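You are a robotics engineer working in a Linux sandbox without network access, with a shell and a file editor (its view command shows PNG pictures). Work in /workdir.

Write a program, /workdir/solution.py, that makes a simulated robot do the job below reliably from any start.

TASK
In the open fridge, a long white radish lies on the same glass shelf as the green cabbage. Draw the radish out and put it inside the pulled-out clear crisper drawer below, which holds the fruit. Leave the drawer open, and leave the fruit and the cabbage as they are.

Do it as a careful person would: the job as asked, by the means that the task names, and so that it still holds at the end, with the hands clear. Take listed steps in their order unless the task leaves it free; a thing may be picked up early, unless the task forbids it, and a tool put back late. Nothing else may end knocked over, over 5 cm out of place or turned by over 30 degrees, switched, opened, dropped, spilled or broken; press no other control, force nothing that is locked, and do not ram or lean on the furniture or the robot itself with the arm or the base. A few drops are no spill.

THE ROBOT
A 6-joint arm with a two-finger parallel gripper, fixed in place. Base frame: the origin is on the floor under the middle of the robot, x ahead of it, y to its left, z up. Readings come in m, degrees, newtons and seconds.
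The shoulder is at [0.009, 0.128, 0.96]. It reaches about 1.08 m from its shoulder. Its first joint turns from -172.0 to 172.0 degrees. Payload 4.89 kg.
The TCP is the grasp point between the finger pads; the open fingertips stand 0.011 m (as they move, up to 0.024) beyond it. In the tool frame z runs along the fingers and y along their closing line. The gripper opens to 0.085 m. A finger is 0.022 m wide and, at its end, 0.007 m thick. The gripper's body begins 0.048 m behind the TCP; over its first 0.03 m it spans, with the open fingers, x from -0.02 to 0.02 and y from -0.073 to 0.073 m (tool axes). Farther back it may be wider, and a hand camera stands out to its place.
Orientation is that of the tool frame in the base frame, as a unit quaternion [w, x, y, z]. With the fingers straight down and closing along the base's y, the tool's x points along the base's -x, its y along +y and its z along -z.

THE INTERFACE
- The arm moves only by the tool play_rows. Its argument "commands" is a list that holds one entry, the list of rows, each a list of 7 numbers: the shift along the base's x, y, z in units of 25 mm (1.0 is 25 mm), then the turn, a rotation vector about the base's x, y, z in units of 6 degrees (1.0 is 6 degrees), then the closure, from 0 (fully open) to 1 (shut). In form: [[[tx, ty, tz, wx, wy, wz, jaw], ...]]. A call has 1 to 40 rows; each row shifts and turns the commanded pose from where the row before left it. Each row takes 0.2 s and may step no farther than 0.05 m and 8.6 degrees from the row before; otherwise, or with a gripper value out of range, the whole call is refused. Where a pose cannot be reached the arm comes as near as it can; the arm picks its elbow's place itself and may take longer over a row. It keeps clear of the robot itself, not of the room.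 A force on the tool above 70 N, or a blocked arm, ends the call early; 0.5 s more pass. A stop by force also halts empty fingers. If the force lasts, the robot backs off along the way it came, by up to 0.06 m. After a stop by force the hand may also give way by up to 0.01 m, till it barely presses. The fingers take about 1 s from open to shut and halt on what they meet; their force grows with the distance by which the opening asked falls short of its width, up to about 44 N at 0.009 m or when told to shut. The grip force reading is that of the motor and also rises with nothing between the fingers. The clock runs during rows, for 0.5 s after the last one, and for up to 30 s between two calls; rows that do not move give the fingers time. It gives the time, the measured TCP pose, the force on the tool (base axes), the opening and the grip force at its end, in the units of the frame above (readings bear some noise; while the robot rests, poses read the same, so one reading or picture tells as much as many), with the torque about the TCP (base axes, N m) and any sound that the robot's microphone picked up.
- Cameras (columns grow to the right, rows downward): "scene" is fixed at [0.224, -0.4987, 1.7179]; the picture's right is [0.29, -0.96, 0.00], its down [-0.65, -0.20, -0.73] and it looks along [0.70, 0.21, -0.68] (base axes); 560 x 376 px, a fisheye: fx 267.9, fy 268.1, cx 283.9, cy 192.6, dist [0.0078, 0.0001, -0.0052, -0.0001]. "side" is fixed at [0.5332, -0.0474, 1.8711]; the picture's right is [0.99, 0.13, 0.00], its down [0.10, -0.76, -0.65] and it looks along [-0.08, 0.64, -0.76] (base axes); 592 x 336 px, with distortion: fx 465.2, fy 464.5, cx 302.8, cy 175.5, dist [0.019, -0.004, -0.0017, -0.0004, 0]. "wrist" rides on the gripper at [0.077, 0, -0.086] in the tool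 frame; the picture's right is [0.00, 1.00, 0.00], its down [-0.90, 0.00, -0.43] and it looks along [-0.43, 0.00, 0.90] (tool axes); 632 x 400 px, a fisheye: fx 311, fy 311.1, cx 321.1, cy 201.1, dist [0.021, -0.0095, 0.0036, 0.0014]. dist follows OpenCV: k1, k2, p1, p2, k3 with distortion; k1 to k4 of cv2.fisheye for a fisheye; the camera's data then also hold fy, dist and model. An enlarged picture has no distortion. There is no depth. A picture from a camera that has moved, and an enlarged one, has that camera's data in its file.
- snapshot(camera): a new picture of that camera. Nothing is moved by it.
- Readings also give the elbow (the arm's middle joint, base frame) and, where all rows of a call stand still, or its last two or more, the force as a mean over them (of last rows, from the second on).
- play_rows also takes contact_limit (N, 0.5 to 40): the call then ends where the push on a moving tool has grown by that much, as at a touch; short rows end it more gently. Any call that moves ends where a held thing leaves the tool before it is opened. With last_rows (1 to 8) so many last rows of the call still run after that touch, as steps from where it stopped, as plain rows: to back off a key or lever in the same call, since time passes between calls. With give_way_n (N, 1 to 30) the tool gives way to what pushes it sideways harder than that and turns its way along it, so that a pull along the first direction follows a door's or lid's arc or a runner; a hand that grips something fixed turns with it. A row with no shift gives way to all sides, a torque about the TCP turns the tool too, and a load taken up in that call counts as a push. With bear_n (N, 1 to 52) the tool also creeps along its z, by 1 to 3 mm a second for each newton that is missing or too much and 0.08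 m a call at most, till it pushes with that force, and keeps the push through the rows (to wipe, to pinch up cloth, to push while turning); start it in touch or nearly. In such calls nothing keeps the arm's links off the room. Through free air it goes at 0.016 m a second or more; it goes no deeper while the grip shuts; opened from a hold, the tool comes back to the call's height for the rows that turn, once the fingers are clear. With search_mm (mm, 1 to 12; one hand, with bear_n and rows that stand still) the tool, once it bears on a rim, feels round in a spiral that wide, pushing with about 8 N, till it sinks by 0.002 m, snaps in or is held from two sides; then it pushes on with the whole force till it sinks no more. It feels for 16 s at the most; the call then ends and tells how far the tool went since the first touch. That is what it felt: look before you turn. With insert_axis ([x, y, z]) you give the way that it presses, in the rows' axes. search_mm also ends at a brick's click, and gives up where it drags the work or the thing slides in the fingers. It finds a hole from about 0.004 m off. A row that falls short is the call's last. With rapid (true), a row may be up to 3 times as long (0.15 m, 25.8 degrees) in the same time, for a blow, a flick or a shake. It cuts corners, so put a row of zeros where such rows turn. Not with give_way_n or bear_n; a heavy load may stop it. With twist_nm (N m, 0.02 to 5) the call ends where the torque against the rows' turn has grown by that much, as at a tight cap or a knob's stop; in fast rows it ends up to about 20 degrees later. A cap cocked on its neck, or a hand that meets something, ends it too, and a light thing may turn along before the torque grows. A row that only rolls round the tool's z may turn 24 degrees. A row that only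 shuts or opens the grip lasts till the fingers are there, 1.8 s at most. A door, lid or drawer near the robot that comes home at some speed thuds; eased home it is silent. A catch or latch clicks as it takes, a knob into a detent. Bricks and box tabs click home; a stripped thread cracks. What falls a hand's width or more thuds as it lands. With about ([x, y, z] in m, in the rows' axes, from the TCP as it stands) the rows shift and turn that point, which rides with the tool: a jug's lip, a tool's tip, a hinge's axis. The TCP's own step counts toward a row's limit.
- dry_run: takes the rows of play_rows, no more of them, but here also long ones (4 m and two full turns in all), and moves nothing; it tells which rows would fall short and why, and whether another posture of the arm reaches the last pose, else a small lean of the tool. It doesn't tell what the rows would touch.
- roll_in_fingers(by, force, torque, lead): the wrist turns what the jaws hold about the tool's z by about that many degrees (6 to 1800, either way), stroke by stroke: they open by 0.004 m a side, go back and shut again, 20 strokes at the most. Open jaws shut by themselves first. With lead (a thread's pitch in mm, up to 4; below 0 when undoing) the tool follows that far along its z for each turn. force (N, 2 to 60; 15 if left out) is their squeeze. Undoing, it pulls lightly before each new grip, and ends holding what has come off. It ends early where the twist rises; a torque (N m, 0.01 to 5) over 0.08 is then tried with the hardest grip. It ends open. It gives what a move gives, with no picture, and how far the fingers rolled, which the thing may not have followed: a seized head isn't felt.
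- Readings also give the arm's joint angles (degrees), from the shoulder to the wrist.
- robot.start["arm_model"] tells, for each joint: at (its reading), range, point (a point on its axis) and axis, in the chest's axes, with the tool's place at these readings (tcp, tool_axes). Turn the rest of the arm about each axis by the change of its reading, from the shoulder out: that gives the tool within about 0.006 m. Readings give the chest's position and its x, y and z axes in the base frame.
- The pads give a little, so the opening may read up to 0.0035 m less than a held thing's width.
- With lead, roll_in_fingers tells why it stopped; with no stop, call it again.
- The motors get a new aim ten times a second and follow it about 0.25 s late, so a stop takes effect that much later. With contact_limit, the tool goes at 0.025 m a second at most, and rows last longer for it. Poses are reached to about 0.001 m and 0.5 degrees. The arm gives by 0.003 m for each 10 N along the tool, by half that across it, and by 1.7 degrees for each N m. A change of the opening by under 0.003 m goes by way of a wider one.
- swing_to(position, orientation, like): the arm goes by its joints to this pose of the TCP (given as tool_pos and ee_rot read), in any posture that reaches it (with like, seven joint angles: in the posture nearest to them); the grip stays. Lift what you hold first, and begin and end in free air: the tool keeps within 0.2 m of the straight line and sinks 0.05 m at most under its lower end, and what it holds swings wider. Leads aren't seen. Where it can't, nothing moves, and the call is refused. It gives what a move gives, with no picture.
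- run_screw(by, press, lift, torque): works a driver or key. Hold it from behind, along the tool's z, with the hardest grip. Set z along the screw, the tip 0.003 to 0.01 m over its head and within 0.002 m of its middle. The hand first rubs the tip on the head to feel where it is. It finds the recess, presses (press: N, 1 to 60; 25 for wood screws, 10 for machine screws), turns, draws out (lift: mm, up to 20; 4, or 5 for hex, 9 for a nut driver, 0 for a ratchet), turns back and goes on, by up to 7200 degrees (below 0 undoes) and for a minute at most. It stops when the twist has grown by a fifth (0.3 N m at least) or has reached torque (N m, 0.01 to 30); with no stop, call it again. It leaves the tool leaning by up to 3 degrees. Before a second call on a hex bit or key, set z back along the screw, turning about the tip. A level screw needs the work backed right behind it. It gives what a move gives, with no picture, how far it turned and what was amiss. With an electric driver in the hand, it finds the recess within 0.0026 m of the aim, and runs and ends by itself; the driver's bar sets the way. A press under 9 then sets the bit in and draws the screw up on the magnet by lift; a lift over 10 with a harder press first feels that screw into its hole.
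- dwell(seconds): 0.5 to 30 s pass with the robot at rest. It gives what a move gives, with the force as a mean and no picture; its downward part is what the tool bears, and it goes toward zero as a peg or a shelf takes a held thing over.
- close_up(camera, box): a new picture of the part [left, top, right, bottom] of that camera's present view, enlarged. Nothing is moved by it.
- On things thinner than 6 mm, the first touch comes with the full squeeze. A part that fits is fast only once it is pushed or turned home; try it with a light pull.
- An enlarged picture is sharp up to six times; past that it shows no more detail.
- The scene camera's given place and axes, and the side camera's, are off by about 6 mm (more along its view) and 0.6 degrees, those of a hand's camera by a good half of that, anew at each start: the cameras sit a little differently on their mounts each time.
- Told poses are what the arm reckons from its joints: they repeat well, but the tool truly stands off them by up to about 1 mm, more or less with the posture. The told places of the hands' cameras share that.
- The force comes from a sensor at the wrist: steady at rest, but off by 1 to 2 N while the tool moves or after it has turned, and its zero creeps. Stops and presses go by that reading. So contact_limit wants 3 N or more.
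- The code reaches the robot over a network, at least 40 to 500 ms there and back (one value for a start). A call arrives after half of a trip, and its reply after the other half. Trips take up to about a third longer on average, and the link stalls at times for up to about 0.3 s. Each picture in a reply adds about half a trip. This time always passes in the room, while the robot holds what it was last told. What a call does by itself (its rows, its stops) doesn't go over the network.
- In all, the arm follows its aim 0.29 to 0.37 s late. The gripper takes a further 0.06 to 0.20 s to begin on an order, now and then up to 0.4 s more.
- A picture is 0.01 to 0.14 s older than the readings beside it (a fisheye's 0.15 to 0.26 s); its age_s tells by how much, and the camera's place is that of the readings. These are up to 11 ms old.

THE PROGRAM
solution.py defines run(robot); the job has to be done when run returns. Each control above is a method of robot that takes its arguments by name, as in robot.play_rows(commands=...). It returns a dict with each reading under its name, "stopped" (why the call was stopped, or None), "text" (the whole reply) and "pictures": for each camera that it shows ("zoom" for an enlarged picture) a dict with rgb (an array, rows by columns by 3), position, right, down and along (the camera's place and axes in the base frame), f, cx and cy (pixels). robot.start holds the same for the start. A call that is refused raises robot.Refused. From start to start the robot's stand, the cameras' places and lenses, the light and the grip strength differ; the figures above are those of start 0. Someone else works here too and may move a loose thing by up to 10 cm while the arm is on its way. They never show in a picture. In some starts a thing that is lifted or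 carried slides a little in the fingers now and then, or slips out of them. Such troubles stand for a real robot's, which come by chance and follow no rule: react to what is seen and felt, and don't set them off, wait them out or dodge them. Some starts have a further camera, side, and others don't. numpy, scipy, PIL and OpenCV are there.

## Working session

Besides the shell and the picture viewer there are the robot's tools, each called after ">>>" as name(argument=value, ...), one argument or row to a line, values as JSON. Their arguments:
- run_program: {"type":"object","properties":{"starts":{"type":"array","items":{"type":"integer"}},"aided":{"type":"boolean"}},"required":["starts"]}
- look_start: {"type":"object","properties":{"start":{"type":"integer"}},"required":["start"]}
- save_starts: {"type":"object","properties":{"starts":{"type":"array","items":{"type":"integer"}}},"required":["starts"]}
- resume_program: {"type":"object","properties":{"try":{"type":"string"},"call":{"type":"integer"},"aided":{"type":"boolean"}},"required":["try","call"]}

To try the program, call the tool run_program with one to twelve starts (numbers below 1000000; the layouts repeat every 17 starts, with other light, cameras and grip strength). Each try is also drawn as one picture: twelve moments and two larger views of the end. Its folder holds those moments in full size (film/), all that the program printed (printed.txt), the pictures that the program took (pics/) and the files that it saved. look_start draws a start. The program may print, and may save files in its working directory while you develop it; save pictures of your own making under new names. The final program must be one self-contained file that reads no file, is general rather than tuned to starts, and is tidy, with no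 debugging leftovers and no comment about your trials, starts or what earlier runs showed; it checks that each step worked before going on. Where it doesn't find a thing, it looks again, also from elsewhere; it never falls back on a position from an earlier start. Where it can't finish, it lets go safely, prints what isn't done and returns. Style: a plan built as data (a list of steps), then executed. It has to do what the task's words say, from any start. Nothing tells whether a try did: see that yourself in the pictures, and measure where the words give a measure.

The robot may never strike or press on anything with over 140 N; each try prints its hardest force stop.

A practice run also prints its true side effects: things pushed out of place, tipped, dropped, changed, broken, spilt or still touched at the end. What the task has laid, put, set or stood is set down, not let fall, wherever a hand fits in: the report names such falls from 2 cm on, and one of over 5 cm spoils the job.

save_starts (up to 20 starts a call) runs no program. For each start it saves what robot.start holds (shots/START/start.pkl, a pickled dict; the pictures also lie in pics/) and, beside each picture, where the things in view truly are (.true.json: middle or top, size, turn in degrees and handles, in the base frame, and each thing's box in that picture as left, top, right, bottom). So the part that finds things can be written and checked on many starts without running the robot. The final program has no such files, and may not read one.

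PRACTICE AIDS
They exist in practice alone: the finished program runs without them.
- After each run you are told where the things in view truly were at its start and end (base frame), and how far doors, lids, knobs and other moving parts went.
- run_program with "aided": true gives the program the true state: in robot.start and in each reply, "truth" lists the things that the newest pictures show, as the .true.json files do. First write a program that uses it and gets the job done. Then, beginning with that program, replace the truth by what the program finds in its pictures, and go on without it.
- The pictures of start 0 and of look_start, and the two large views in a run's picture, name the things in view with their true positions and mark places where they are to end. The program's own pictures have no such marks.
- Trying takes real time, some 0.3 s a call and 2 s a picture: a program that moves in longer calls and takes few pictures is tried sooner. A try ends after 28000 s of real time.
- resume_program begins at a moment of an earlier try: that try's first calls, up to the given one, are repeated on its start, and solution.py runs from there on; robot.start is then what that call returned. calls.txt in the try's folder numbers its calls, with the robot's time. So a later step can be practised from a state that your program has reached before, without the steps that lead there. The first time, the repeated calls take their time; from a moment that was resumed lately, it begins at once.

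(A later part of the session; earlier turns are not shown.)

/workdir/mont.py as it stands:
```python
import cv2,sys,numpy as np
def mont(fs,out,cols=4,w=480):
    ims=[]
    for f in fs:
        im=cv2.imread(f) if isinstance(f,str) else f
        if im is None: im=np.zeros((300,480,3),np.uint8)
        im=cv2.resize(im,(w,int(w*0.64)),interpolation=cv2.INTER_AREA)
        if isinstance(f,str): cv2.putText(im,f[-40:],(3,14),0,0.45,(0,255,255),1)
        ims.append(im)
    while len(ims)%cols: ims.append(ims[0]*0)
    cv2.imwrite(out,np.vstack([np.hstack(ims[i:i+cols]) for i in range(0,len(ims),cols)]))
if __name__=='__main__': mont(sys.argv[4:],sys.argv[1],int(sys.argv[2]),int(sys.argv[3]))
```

View /workdir/m_scene.png

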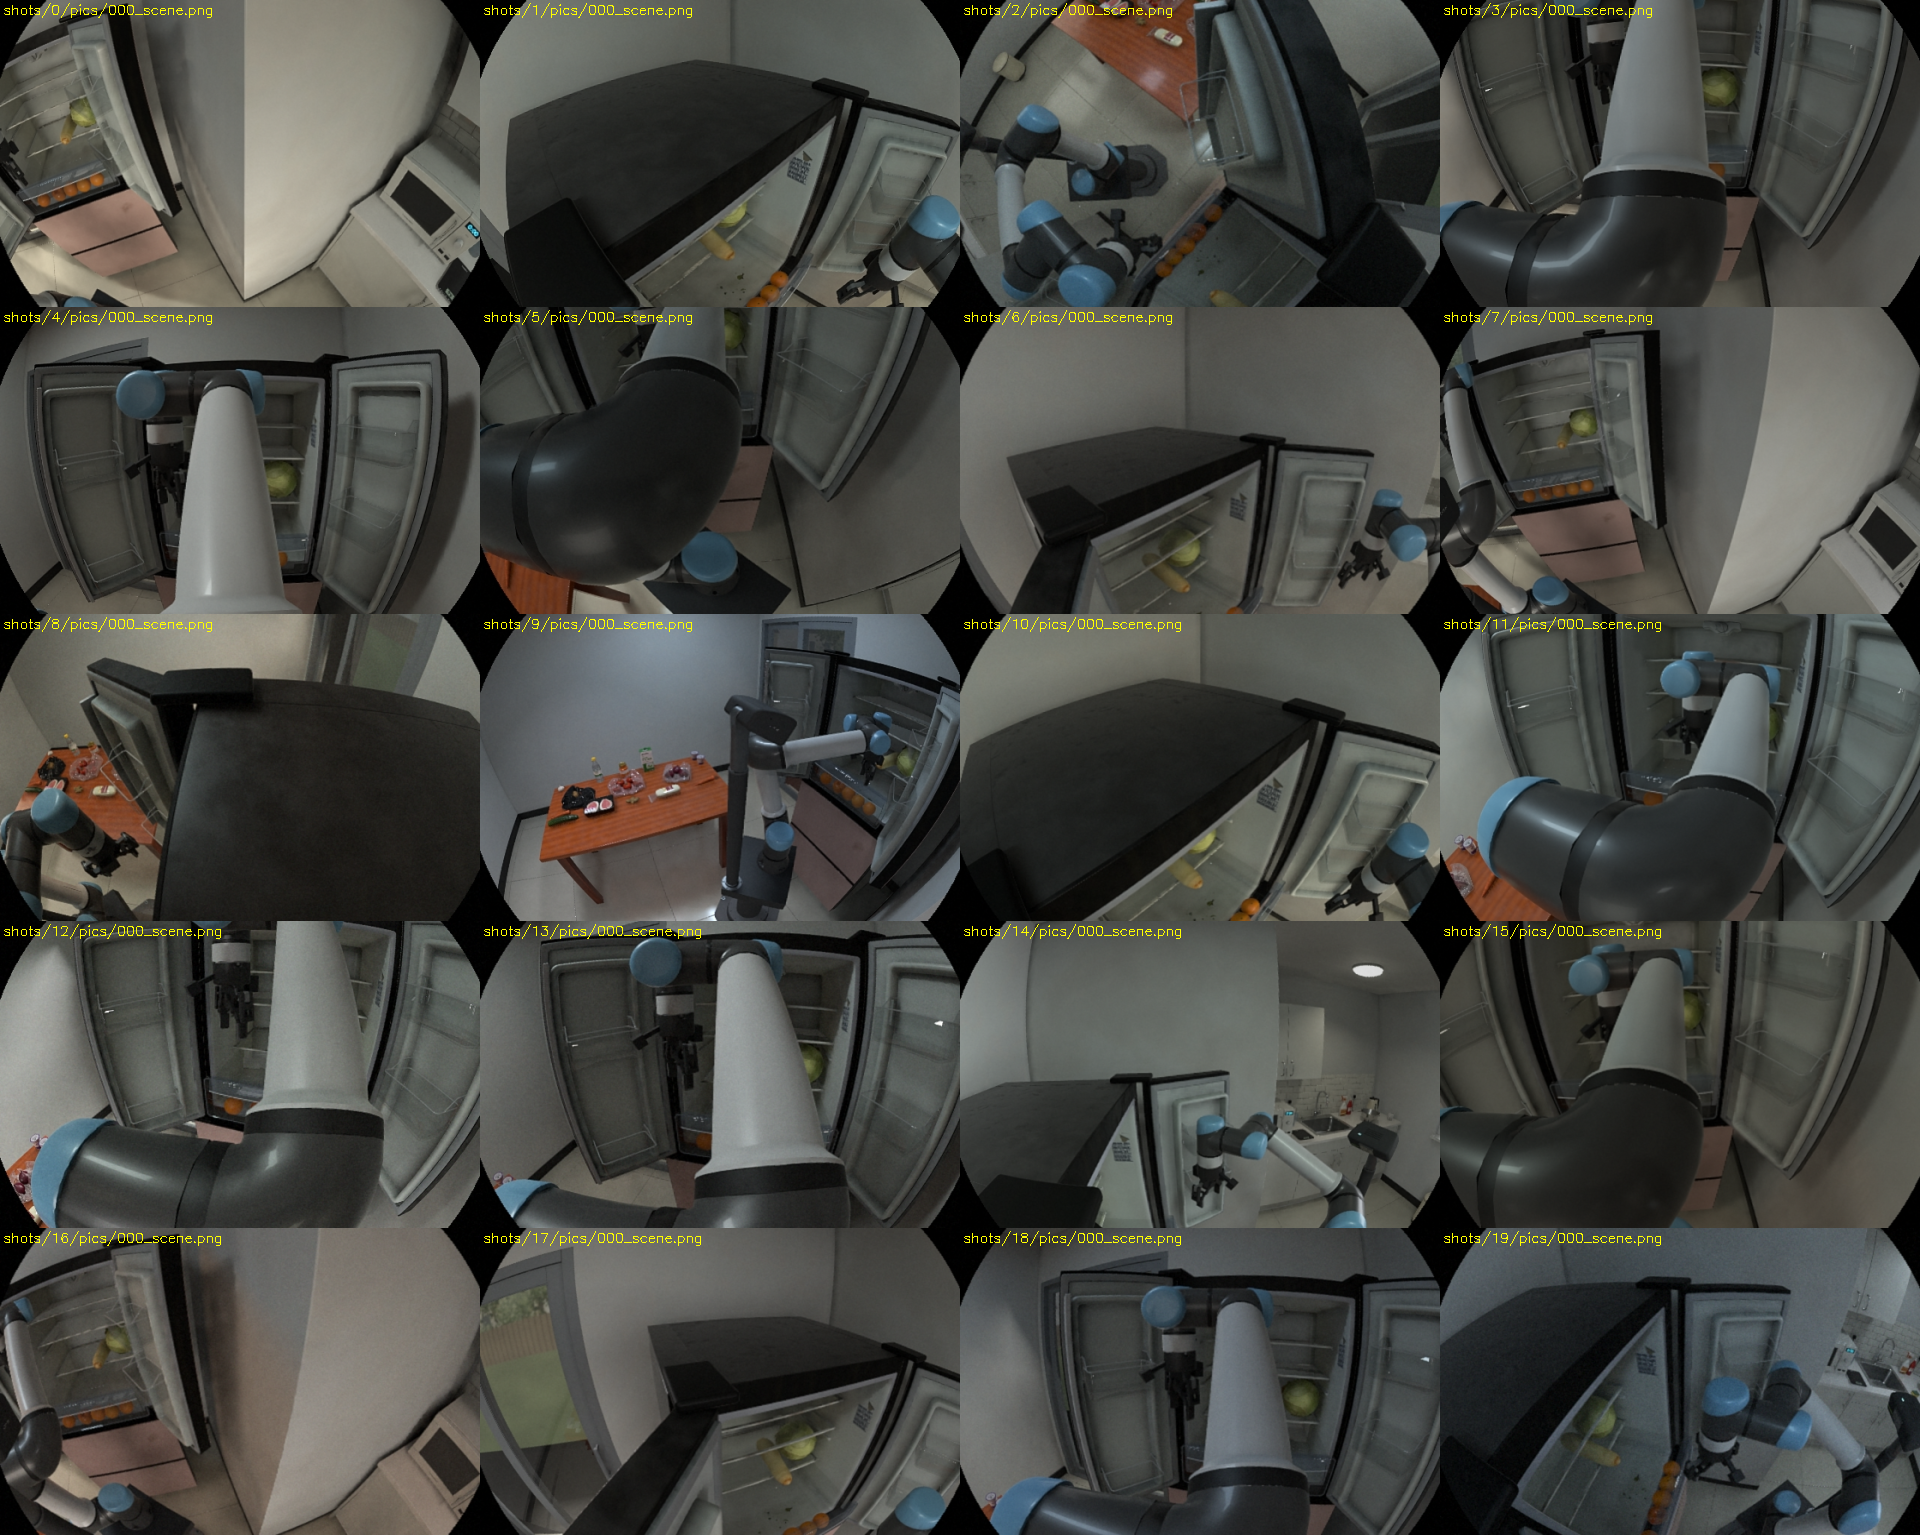

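View /workdir/m_wrist.png

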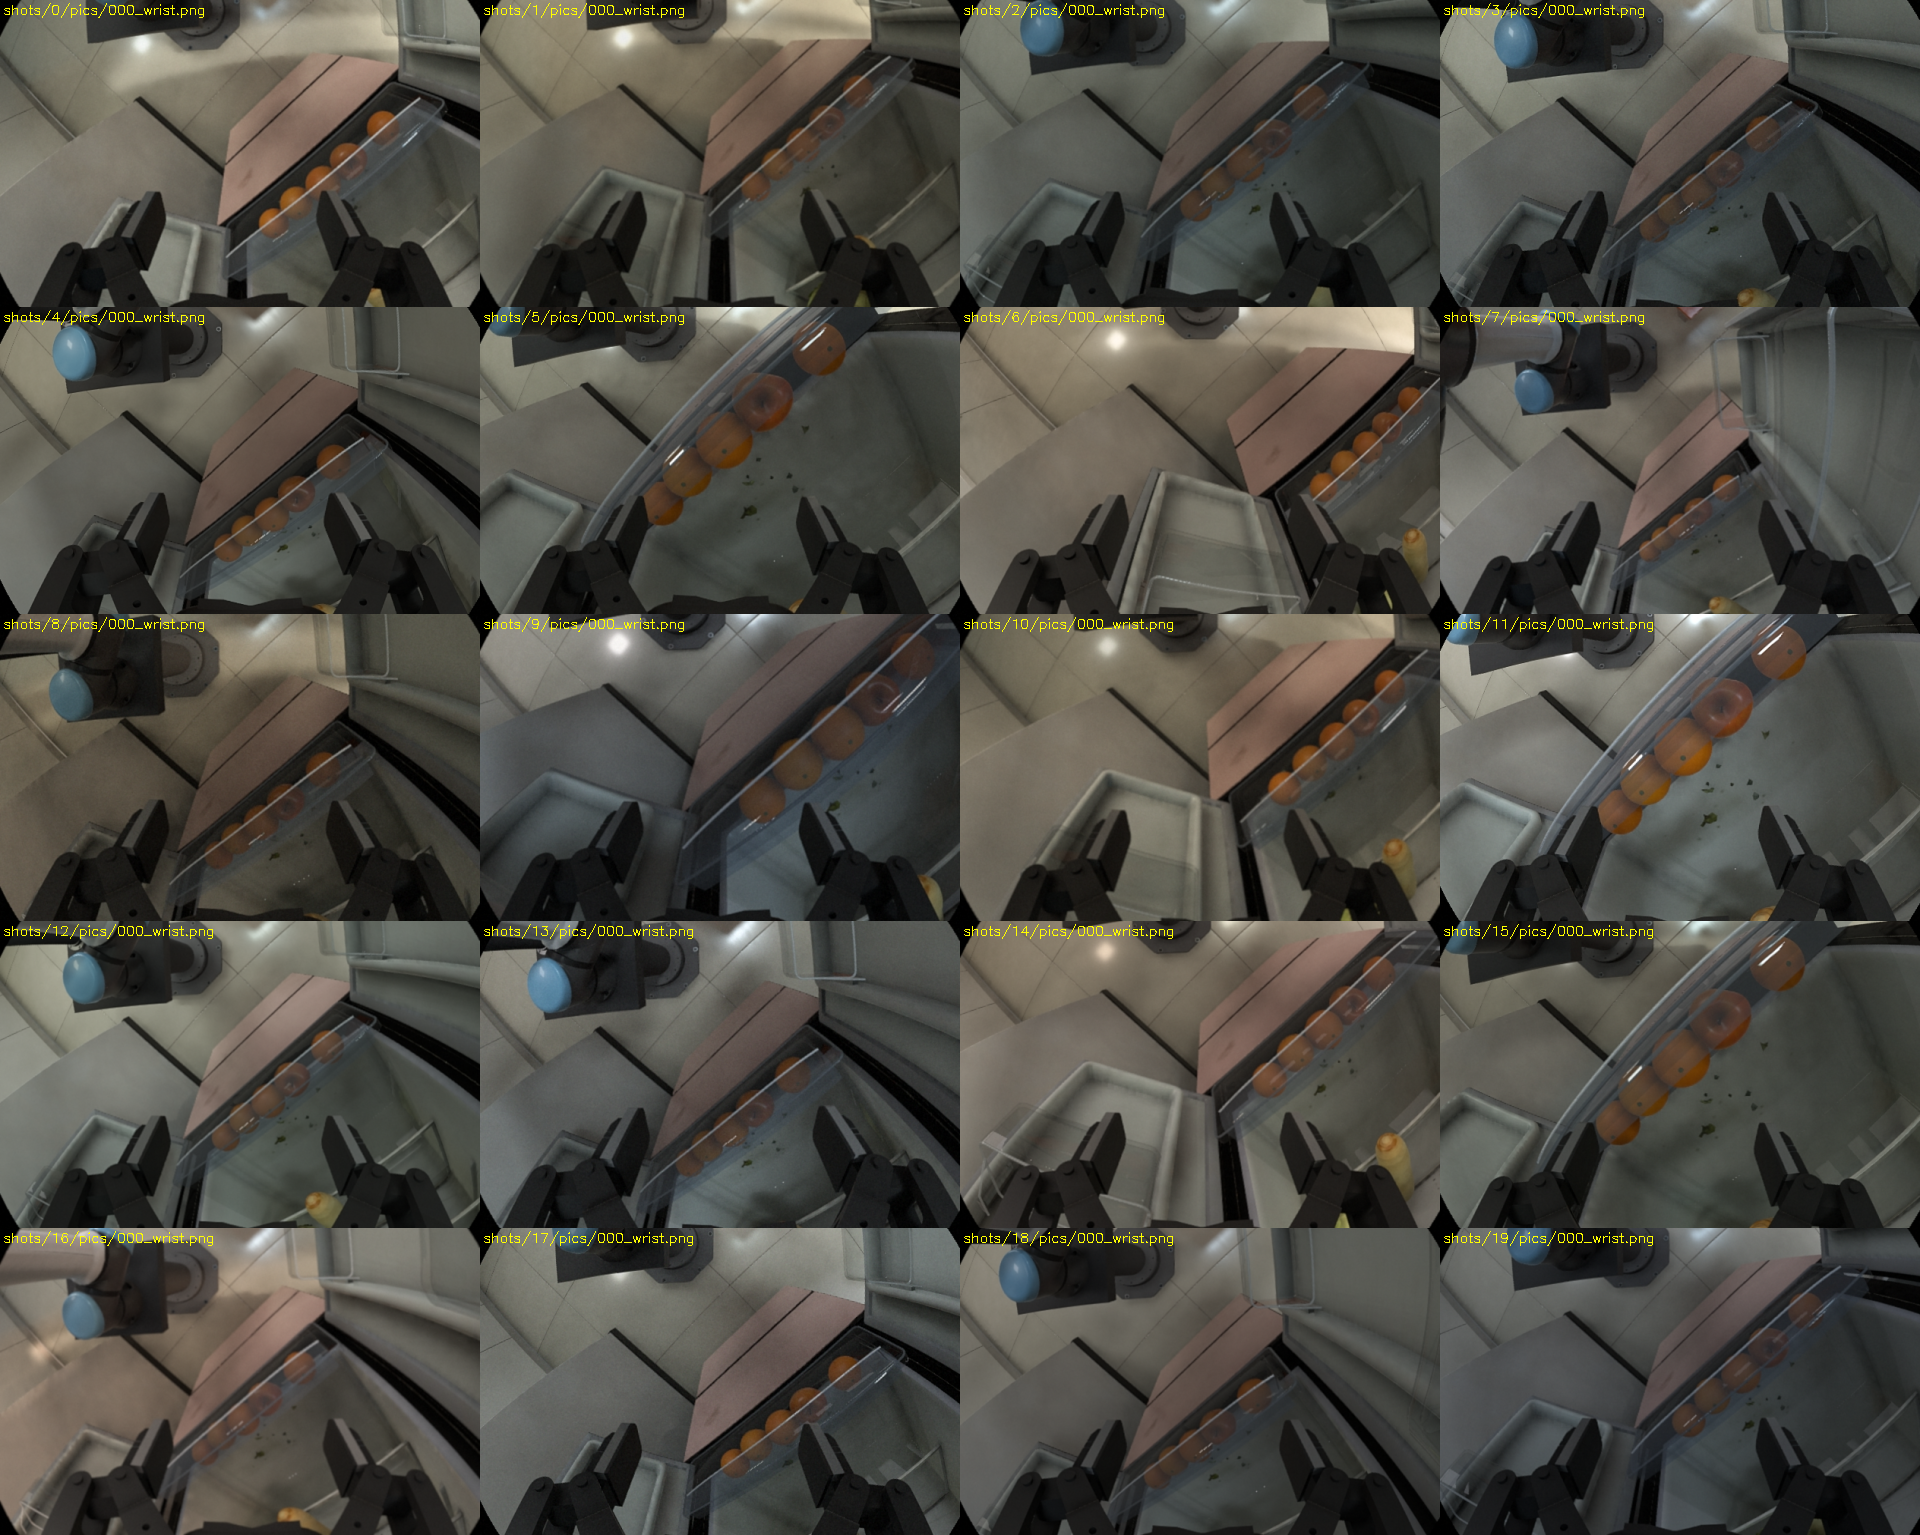

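View /workdir/m_side.png

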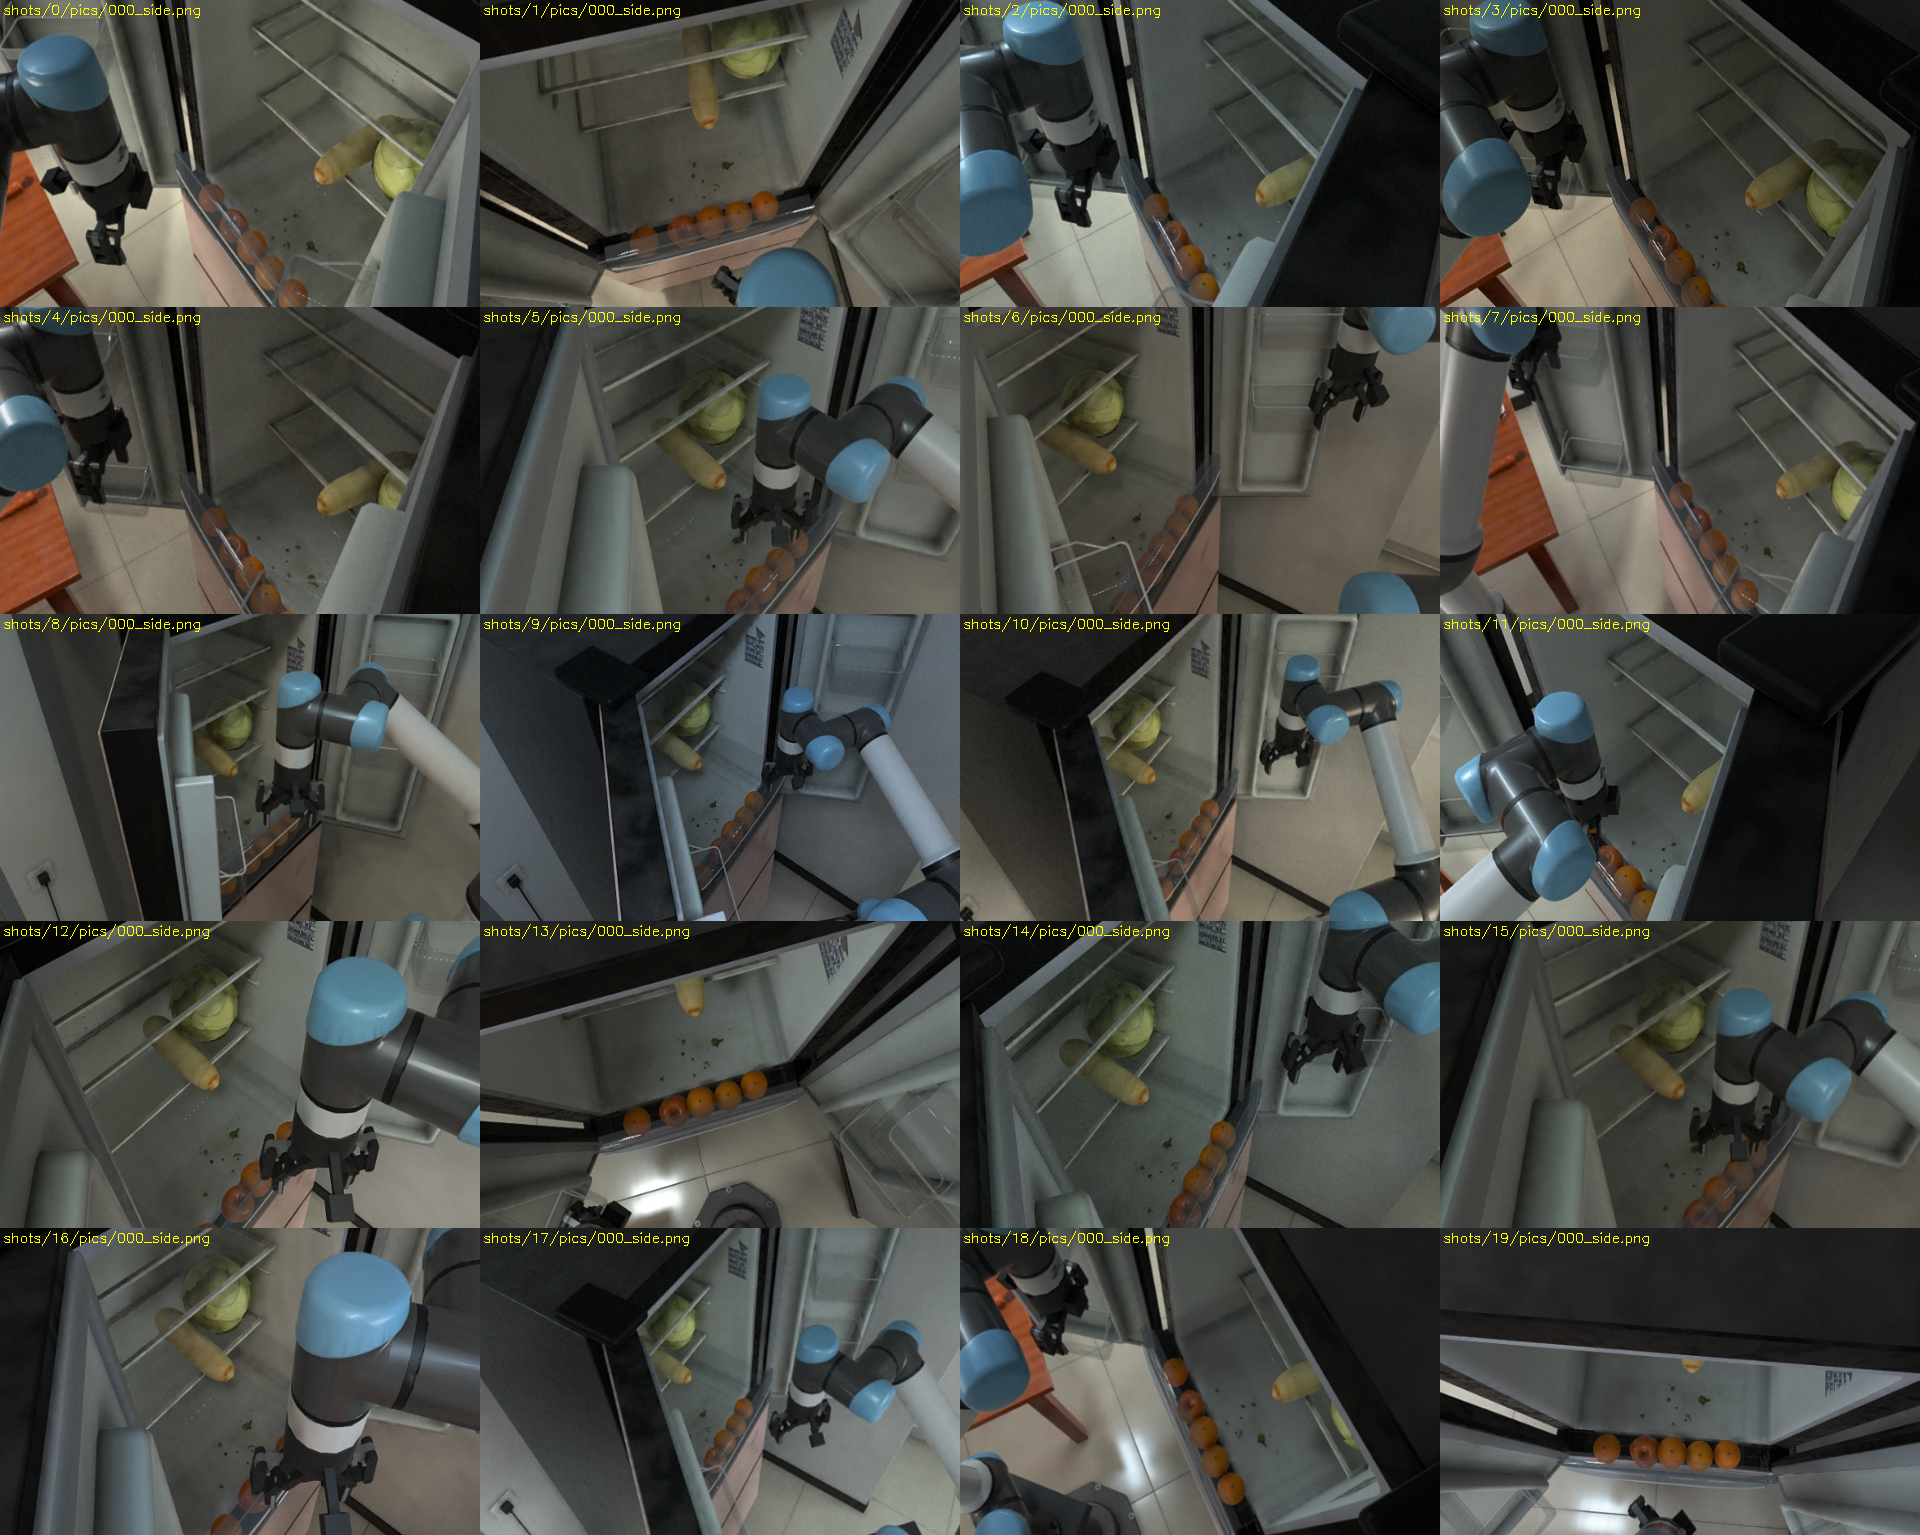

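```bash
cd /workdir; mkdir -p dev; cat > dev/base.py <<'E'
import numpy as np, cv2, pickle
from scipy.spatial.transform import Rotation as Rot, Slerp
def rot_of(r):
    w,x,y,z=r['ee_rot']; return Rot.from_quat([x,y,z,w])
class Dev:
    def __init__(s,robot):
        s.r=robot; s.last=robot.start; s.jaw=0.0; s.n=0; s.shots=[]
        T=robot.start['truth']; T=T['things'] if isinstance(T,dict) else T
        cr=[t for t in T if t['name']=='crisper'][0]
        a=np.radians(cr['yaw']); u=np.array([np.cos(a),np.sin(a),0]); v=np.array([-u[1],u[0],0])
        s.F=np.column_stack([u,v,[0,0,1]]); s.o=np.array(cr['top'])-0.185*v; s.o[2]=0
    def W(s,p): return s.o+s.F@np.array(p,float)
    def L(s,p): return s.F.T@(np.array(p)-s.o)
    def R(s,pitch,head=0,roll=0):
        # head: left of v
        t=np.radians(pitch); z=np.array([0,np.cos(t),-np.sin(t)]); y=np.array([-1.,0,0]); x=np.cross(y,z)
        return Rot.from_matrix(s.F)*Rot.from_euler('z',head,degrees=True)*Rot.from_euler('y',roll,degrees=True)*Rot.from_matrix(np.column_stack([x,y,z]))
    def go(s,ways,step=0.03,turn=6,tag='',**kw):
        p=np.array(s.last['tool_pos']); R=rot_of(s.last); rows=[]
        for q,Q in ways:
            q=s.W(q); rv=(Q*R.inv()).as_rotvec(degrees=True)
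            n=int(max(1,np.ceil(np.linalg.norm(q-p)/step),np.ceil(np.linalg.norm(rv)/turn)))
            rows+=[list((q-p)/n/0.025)+list(rv/n/6)+[s.jaw]]*n; p,R=q,Q
        for i in range(0,len(rows),40):
            s.last=s.r.play_rows(commands=[[list(map(float,r)) for r in rows[i:i+40]]],**kw)
            if s.last['stopped']: break
        s.say(tag)
    def say(s,tag):
        l=s.last
        print(tag,'t',l['t'],'p',s.L(l['tool_pos']).round(4),'F',(s.F.T@l['contact_force']).round(1),'M',(s.F.T@l['ft_torque']).round(2),'w',l['gripper_width'],l['finger_force'],'q',l['joint angles'],l['stopped'],list(l.get('pictures',{})),[ (k,l[k]) for k in l if 'sound' in k])
    def grip(s,j,n=1):
        s.jaw=j; s.last=s.r.play_rows(commands=[[[0,0,0,0,0,0,j]]*n]); s.say('grip')
    def snap(s,cam='wrist',tag=''):
        r=s.r.snapshot(camera=cam); p=dict(r['pictures'][cam]); p['tag']=tag; p['cam']=cam; p['tool']=(s.last['tool_pos'],s.last['ee_rot'],s.last['gripper_width']); p['truth']=r.get('truth'); p['F']=s.F; p['o']=s.o
        s.shots.append(p); pickle.dump(s.shots,open('shots.pkl','wb'))
        T=r.get('truth') or []; T=T['things'] if isinstance(T,dict) else T
        for t in T:
            if t['name']=='white radish': print('    radish',s.L(t['centre']).round(3),t['size'],t['yaw'],t['tilt'],t['foot_top_z'])
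        return r
E
cat > dev/e1.py <<'E'
def run(robot):
    d=Dev(robot)
    d.go([((0,-0.06,1.36),d.R(60))],tag='look'); print(d.last['text']); r=d.snap(); print(r['text'],list(r))
    d.go([((-0.08,0.05,1.36),d.R(65,-15))],tag='look2'); d.snap()
    d.go([((0.05,0.18,1.36),d.R(75,0))],tag='look3'); d.snap()
    d.go([((0.05,0.2,1.28),d.R(70,0))],tag='look4'); d.snap()
    R=d.R(58,-3); z=d.F.T@R.as_matrix()[:,2]; g=np.array([0.048,0.292,1.198])
    d.go([(g-0.08*z,R)],tag='pre'); d.snap(); d.snap('side'); d.snap('scene')
    robot.close_up(camera='side',box=[150,20,450,260])
    d.go([(g,R)],tag='in',contact_limit=6); d.snap(); d.snap('side')
    robot.close_up(camera='side',box=[150,20,450,260])
    d.grip(1.0,3); d.snap()
    d.go([(g+[0,-0.005,0.012],R)],step=0.004,tag='lift'); d.snap(); 
    d.last=robot.dwell(seconds=1); d.say('dwell')
    d.go([(g+[0,-0.03,0.03],R)],step=0.005,tag='lift'); d.snap(); d.snap('side')
    d.last=robot.dwell(seconds=2); d.say('dwell'); d.snap('side')
E
cat dev/base.py dev/e1.py > solution.py
```

```text
(no output)
```

>>> run_program(
  starts=[5],
  aided=true,
)

```text
start 5: the program ran to its end; ended at 34 s after 27 calls; force stops 0; side effects: radish is still touched; picture: runs/002_start5/film.png
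truly, at the start (base frame, m): white radish middle [0.55, 0.546, 1.198], turned -138.0 degrees; crisper top [0.39, 0.461, 0.989], turned -45.0 degrees; crisper drawer middle [0.349, 0.419, 1.049], slid to 0.25 (shut 0.0, open 0.25); orange middle [0.311, 0.376, 1.026], turned 27.0 degrees; apple middle [0.259, 0.424, 1.021], turned -25.0 degrees; orange middle [0.36, 0.323, 1.024], turned 95.0 degrees; orange middle [0.186, 0.495, 1.023], turned -45.0 degrees; orange middle [0.418, 0.277, 1.023], turned 165.0 degrees; leaf scrap middle [0.401, 0.416, 0.982], turned -45.0 degrees; leaf scrap middle [0.306, 0.502, 0.982], turned -45.0 degrees; leaf crumb middle [0.417, 0.499, 0.982], turned -45.0 degrees; leaf scrap middle [0.464, 0.418, 0.982], turned -45.0 degrees; cabbage middle [0.648, 0.48, 1.245], turned -45.0 degrees; lower right door bin middle [0.397, 0.007, 1.302], turned 72.0 degrees; glass shelf middle [0.579, 0.65, 1.159], turned -45.0 degrees; glass shelf middle [0.57, 0.64, 1.367], turned -45.0 degrees
truly, at the end (base frame, m): white radish middle [0.531, 0.521, 1.216], turned -137.0 degrees; crisper top [0.39, 0.461, 0.989], turned -45.0 degrees; cabbage middle [0.648, 0.471, 1.246], turned -31.0 degrees; glass shelf middle [0.579, 0.65, 1.159], turned -45.0 degrees; glass shelf middle [0.57, 0.64, 1.367], turned -45.0 degrees; crisper drawer middle [0.349, 0.419, 1.049], slid to 0.25 (shut 0.0, open 0.25); leaf scrap middle [0.464, 0.418, 0.982], turned -45.0 degrees; leaf crumb middle [0.417, 0.499, 0.982], turned -45.0 degrees; leaf crumb middle [0.391, 0.485, 0.982], turned -45.0 degrees; leaf crumb middle [0.393, 0.456, 0.981], turned -45.0 degrees; leaf scrap middle [0.401, 0.416, 0.982], turned -45.0 degrees; leaf crumb middle [0.392,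 0.416, 0.981], turned -45.0 degrees; leaf crumb middle [0.36, 0.431, 0.981], turned -45.0 degrees; orange middle [0.311, 0.376, 1.026], turned 27.0 degrees; orange middle [0.36, 0.323, 1.024], turned 95.0 degrees; orange middle [0.418, 0.277, 1.023], turned 165.0 degrees
truly, parts that move: crisper drawer slides from 0 (shut) to 250 (open) mm: 250 at the start, 250 to 250 on the way, 250 at the end; left fridge door turns from 0 (shut) to 130 (open) degrees: 128 at the start, 128 to 128 on the way, 128 at the end; right fridge door turns from 0 (shut) to 125 (open) degrees: 117 at the start, 117 to 117 on the way, 117 at the end; thermostat dial turns from -112 (shut) to 112 (open) degrees: -22.5 at the start, -22.5 to -22.5 on the way, -22.5 at the end
pped', 'text', 'taken', 'truth', 'pictures']
look2 t 4.2 p [-0.0803  0.0501  1.3603] F [ 0.8 -0.4  0.5] M [0.04 0.14 0.1 ] w 0.0851 0.0 q [55.9, -12.2, 0.0, 77.2, 87.6, 100.7, 23.9] None [] []
    radish [0.053 0.358 1.198] [0.268, 0.079, 0.074] -138.0 0 [1.161, 1.235]
look3 t 7.1 p [0.0508 0.1801 1.3606] F [ 1.2  0.9 -1.1] M [-0.07  0.18  0.07] w 0.0851 0.0 q [34.1, 4.4, 0.0, 57.3, 76.5, 87.2, -10.8] None [] []
    radish [0.053 0.358 1.198] [0.268, 0.079, 0.074] -138.0 0 [1.161, 1.235]
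look4 t 9.3 p [0.0491 0.1998 1.2797] F [ 0.8  0.2 -0.6] M [0.04 0.15 0.1 ] w 0.0851 0.0 q [34.2, -0.2, 0.0, 77.1, 96.5, 86.2, -9.9] None [] []
    radish [0.053 0.358 1.198] [0.268, 0.079, 0.074] -138.0 0 [1.161, 1.235]
pre t 11.5 p [0.0462 0.2495 1.2656] F [ 1.1 -1.  -0.3] M [0.16 0.17 0.15] w 0.0851 0.1 q [35.6, 0.7, 0.0, 84.3, 116.7, 86.6, -5.1] None [] []
    radish [0.053 0.358 1.198] [0.268, 0.079, 0.074] -138.0 0 [1.161, 1.235]
    radish [0.053 0.358 1.198] [0.268, 0.079, 0.074] -138.0 0 [1.161, 1.235]
    radish [0.053 0.358 1.198] [0.268, 0.079, 0.074] -138.0 0 [1.161, 1.235]
in t 18.1 p [0.0477 0.2926 1.1985] F [0.  0.3 0.1] M [-0.02 -0.01  0.01] w 0.0851 0.0 q [36.2, 6.5, 0.0, 88.3, 127.0, 87.1, -5.3] None [] []
    radish [0.053 0.358 1.198] [0.268, 0.079, 0.074] -138.0 0 [1.161, 1.235]
    radish [0.053 0.358 1.198] [0.268, 0.079, 0.074] -138.0 0 [1.161, 1.235]
grip t 22.0 p [0.0463 0.2918 1.1992] F [-2.7 -4.2  2.6] M [-0.09 -0.01  0.  ] w 0.068 27.6 q [36.2, 6.4, 0.0, 88.4, 127.0, 86.9, -5.4] None [] []
    radish [0.054 0.358 1.198] [0.268, 0.079, 0.074] -137.0 0 [1.16, 1.235]
lift t 24.2 p [0.048  0.2889 1.2051] F [-4.1  2.5 -6.3] M [-0.18  0.08  0.5 ] w 0.068 27.8 q [35.7, 6.0, 0.0, 87.5, 124.9, 86.0, -5.8] None [] []
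    radish [0.055 0.355 1.201] [0.268, 0.079, 0.074] -136.0 3 [1.156, 1.246]
dwell t 26.6 p [0.0482 0.2887 1.2053] F [-3.9  2.1 -5.6] M [-0.23  0.11  0.48] w 0.068 27.5 q [35.7, 6.0, 0.0, 87.5, 124.9, 86.0, -5.7] None [] []
lift t 29.2 p [0.0484 0.2617 1.2292] F [-2.   2.1 -6.2] M [-0.24  0.17  0.21] w 0.068 27.4 q [35.7, 2.2, 0.0, 88.2, 122.2, 87.2, -4.9] None [] []
    radish [0.057 0.327 1.216] [0.268, 0.079, 0.074] -137.0 14 [1.148, 1.284]
    radish [0.057 0.327 1.216] [0.268, 0.079, 0.074] -137.0 14 [1.148, 1.284]
dwell t 33.2 p [0.0484 0.2617 1.2294] F [-2.   1.1 -6.1] M [-0.2   0.17  0.2 ] w 0.068 27.6 q [35.7, 2.2, 0.0, 88.2, 122.2, 87.2, -4.9] None [] []
    radish [0.057 0.327 1.216] [0.268, 0.079, 0.074] -137.0 14 [1.148, 1.284]
```

```bash
cd /workdir; ls runs/002_start5 runs/002_start5/pics; head -40 runs/002_start5/printed.txt | cut -c1-300; python3 mont.py m.png 3 632 runs/002_start5/pics/*wrist.png
```

```text
runs/002_start5:
calls.txt
film
film.png
pics
printed.txt
shots.pkl
solution.py

runs/002_start5/pics:
000_scene.json
000_scene.png
000_side.json
000_side.png
000_wrist.json
000_wrist.png
002_wrist.json
002_wrist.png
004_wrist.json
004_wrist.png
007_wrist.json
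007_wrist.png
009_wrist.json
009_wrist.png
011_wrist.json
011_wrist.png
012_side.json
012_side.png
014_scene.json
014_scene.png
015_zoom.json
015_zoom.png
017_wrist.json
017_wrist.png
019_side.json
019_side.png
020_zoom.json
020_zoom.png
022_wrist.json
022_wrist.png
025_wrist.json
025_wrist.png
028_wrist.json
028_wrist.png
030_side.json
030_side.png
032_side.json
032_side.png
look t 1.7 p [-0.0122  0.01    1.2728] F [-0.1  0.1  0.3] M [-0.04 -0.01 -0.01] w 0.0851 0.1 q [42.0, -18.2, 0.0, 88.9, 80.8, 92.2, 27.1] None [] []
t: 1.7
tool_pos: [0.2576, 0.3459, 1.2728]
ee_rot: [0.084, -0.128, 0.988, 0.034]
contact_force: [0.0, 0.2, 0.3]
ft_torque: [-0.03, 0.02, -0.01]
gripper_width: 0.0851
finger_force: 0.1
joint angles: [42.0, -18.2, 0.0, 88.9, 80.8, 92.2, 27.1]
elbow: [-0.0432, -0.084, 1.364]
out of reach, approached as far as the arm can: row 4 (row 4: the arm would meet the robot's body; short by 0.019 m and 6.0 degrees)
joints allow a turn about the tool's z of: [140.0, -200.0]
chest position: [0.0002, -0.0001, 0.96]
chest axes: [[1.0, 0.0, 0.0], [0.0, 1.0, 0.0], [0.0, 0.0, 1.0]]
head pan, tilt: [40.7, 50.1]
    radish [0.053 0.358 1.198] [0.268, 0.079, 0.074] -138.0 0 [1.161, 1.235]
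taken ['stopped', 'text', 'taken', 'truth', 'pictures']
look2 t 4.2 p [-0.0803  0.0501  1.3603] F [ 0.8 -0.4  0.5] M [0.04 0.14 0.1 ] w 0.0851 0.0 q [55.9, -12.2, 0.0, 77.2, 87.6, 100.7, 23.9] None [] []
    radish [0.053 0.358 1.198] [0.268, 0.079, 0.074] -138.0 0 [1.161, 1.235]
look3 t 7.1 p [0.0508 0.1801 1.3606] F [ 1.2  0.9 -1.1] M [-0.07  0.18  0.07] w 0.0851 0.0 q [34.1, 4.4, 0.0, 57.3, 76.5, 87.2, -10.8] None [] []
    radish [0.053 0.358 1.198] [0.268, 0.079, 0.074] -138.0 0 [1.161, 1.235]
look4 t 9.3 p [0.0491 0.1998 1.2797] F [ 0.8  0.2 -0.6] M [0.04 0.15 0.1 ] w 0.0851 0.0 q [34.2, -0.2, 0.0, 77.1, 96.5, 86.2, -9.9] None [] []
    radish [0.053 0.358 1.198] [0.268, 0.079, 0.074] -138.0 0 [1.161, 1.235]
pre t 11.5 p [0.0462 0.2495 1.2656] F [ 1.1 -1.  -0.3] M [0.16 0.17 0.15] w 0.0851 0.1 q [35.6, 0.7, 0.0, 84.3, 116.7, 86.6, -5.1] None [] []
    radish [0.053 0.358 1.198] [0.268, 0.079, 0.074] -138.0 0 [1.161, 1.235]
    radish [0.053 0.358 1.198] [0.268, 0.079, 0.074] -138.0 0 [1.161, 1.235]
    radish [0.053 0.358 1.198] [0.268, 0.079, 0.074] -138.0 0 [1.161, 1.235]
in t 18.1 p [0.0477 0.2926 1.1985] F [0.  0.3 0.1] M [-0.02 -0.01  0.01] w 0.0851 0.0 q [36.2, 6.5, 0.0, 88.3, 127.0, 87.1, -5.3] None [] []
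    radish [0.053 0.358 1.198] [0.268, 0.079, 0.074] -138.0 0 [1.161, 1.235]
    radish [0.053 0.358 1.198] [0.268, 0.079, 0.074] -138.0 0 [1.161, 1.235]
grip t 22.0 p [0.0463 0.2918 1.1992] F [-2.7 -4.2  2.6] M [-0.09 -0.01  0.  ] w 0.068 27.6 q [36.2, 6.4, 0.0, 88.4, 127.0, 86.9, -5.4] None [] []
    radish [0.054 0.358 1.198] [0.268, 0.079, 0.074] -137.0 0 [1.16, 1.235]
lift t 24.2 p [0.048  0.2889 1.2051] F [-4.1  2.5 -6.3] M [-0.18  0.08  0.5 ] w 0.068 27.8 q [35.7, 6.0, 0.0, 87.5, 124.9, 86.0, -5.8] None [] []
    radish [0.055 0.355 1.201] [0.268, 0.079, 0.074] -136.0 3 [1.156, 1.246]
dwell t 26.6 p [0.0482 0.2887 1.2053] F [-3.9  2.1 -5.6] M [-0.23  0.11  0.48] w 0.068 27.5 q [35.7, 6.0, 0.0, 87.5, 124.9, 86.0, -5.7] None [] []
lift t 29.2 p [0.0484 0.2617 1.2292] F [-2.   2.1 -6.2] M [-0.24  0.17  0.21] w 0.068 27.4 q [35.7, 2.2, 0.0, 88.2, 122.2, 87.2, -4.9] None [] []
    radish [0.057 0.327 1.216] [0.268, 0.079, 0.074] -137.0 14 [1.148, 1.284]
    radish [0.057 0.327 1.216] [0.268, 0.079, 0.074] -137.0 14 [1.148, 1.284]
dwell t 33.2 p [0.0484 0.2617 1.2294] F [-2.   1.1 -6.1] M [-0.2   0.17  0.2 ] w 0.068 27.6 q [35.7, 2.2, 0.0, 88.2, 122.2, 87.2, -4.9] None [] []
    radish [0.057 0.327 1.216] [0.268, 0.079, 0.074] -137.0 14 [1.148, 1.284]
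```

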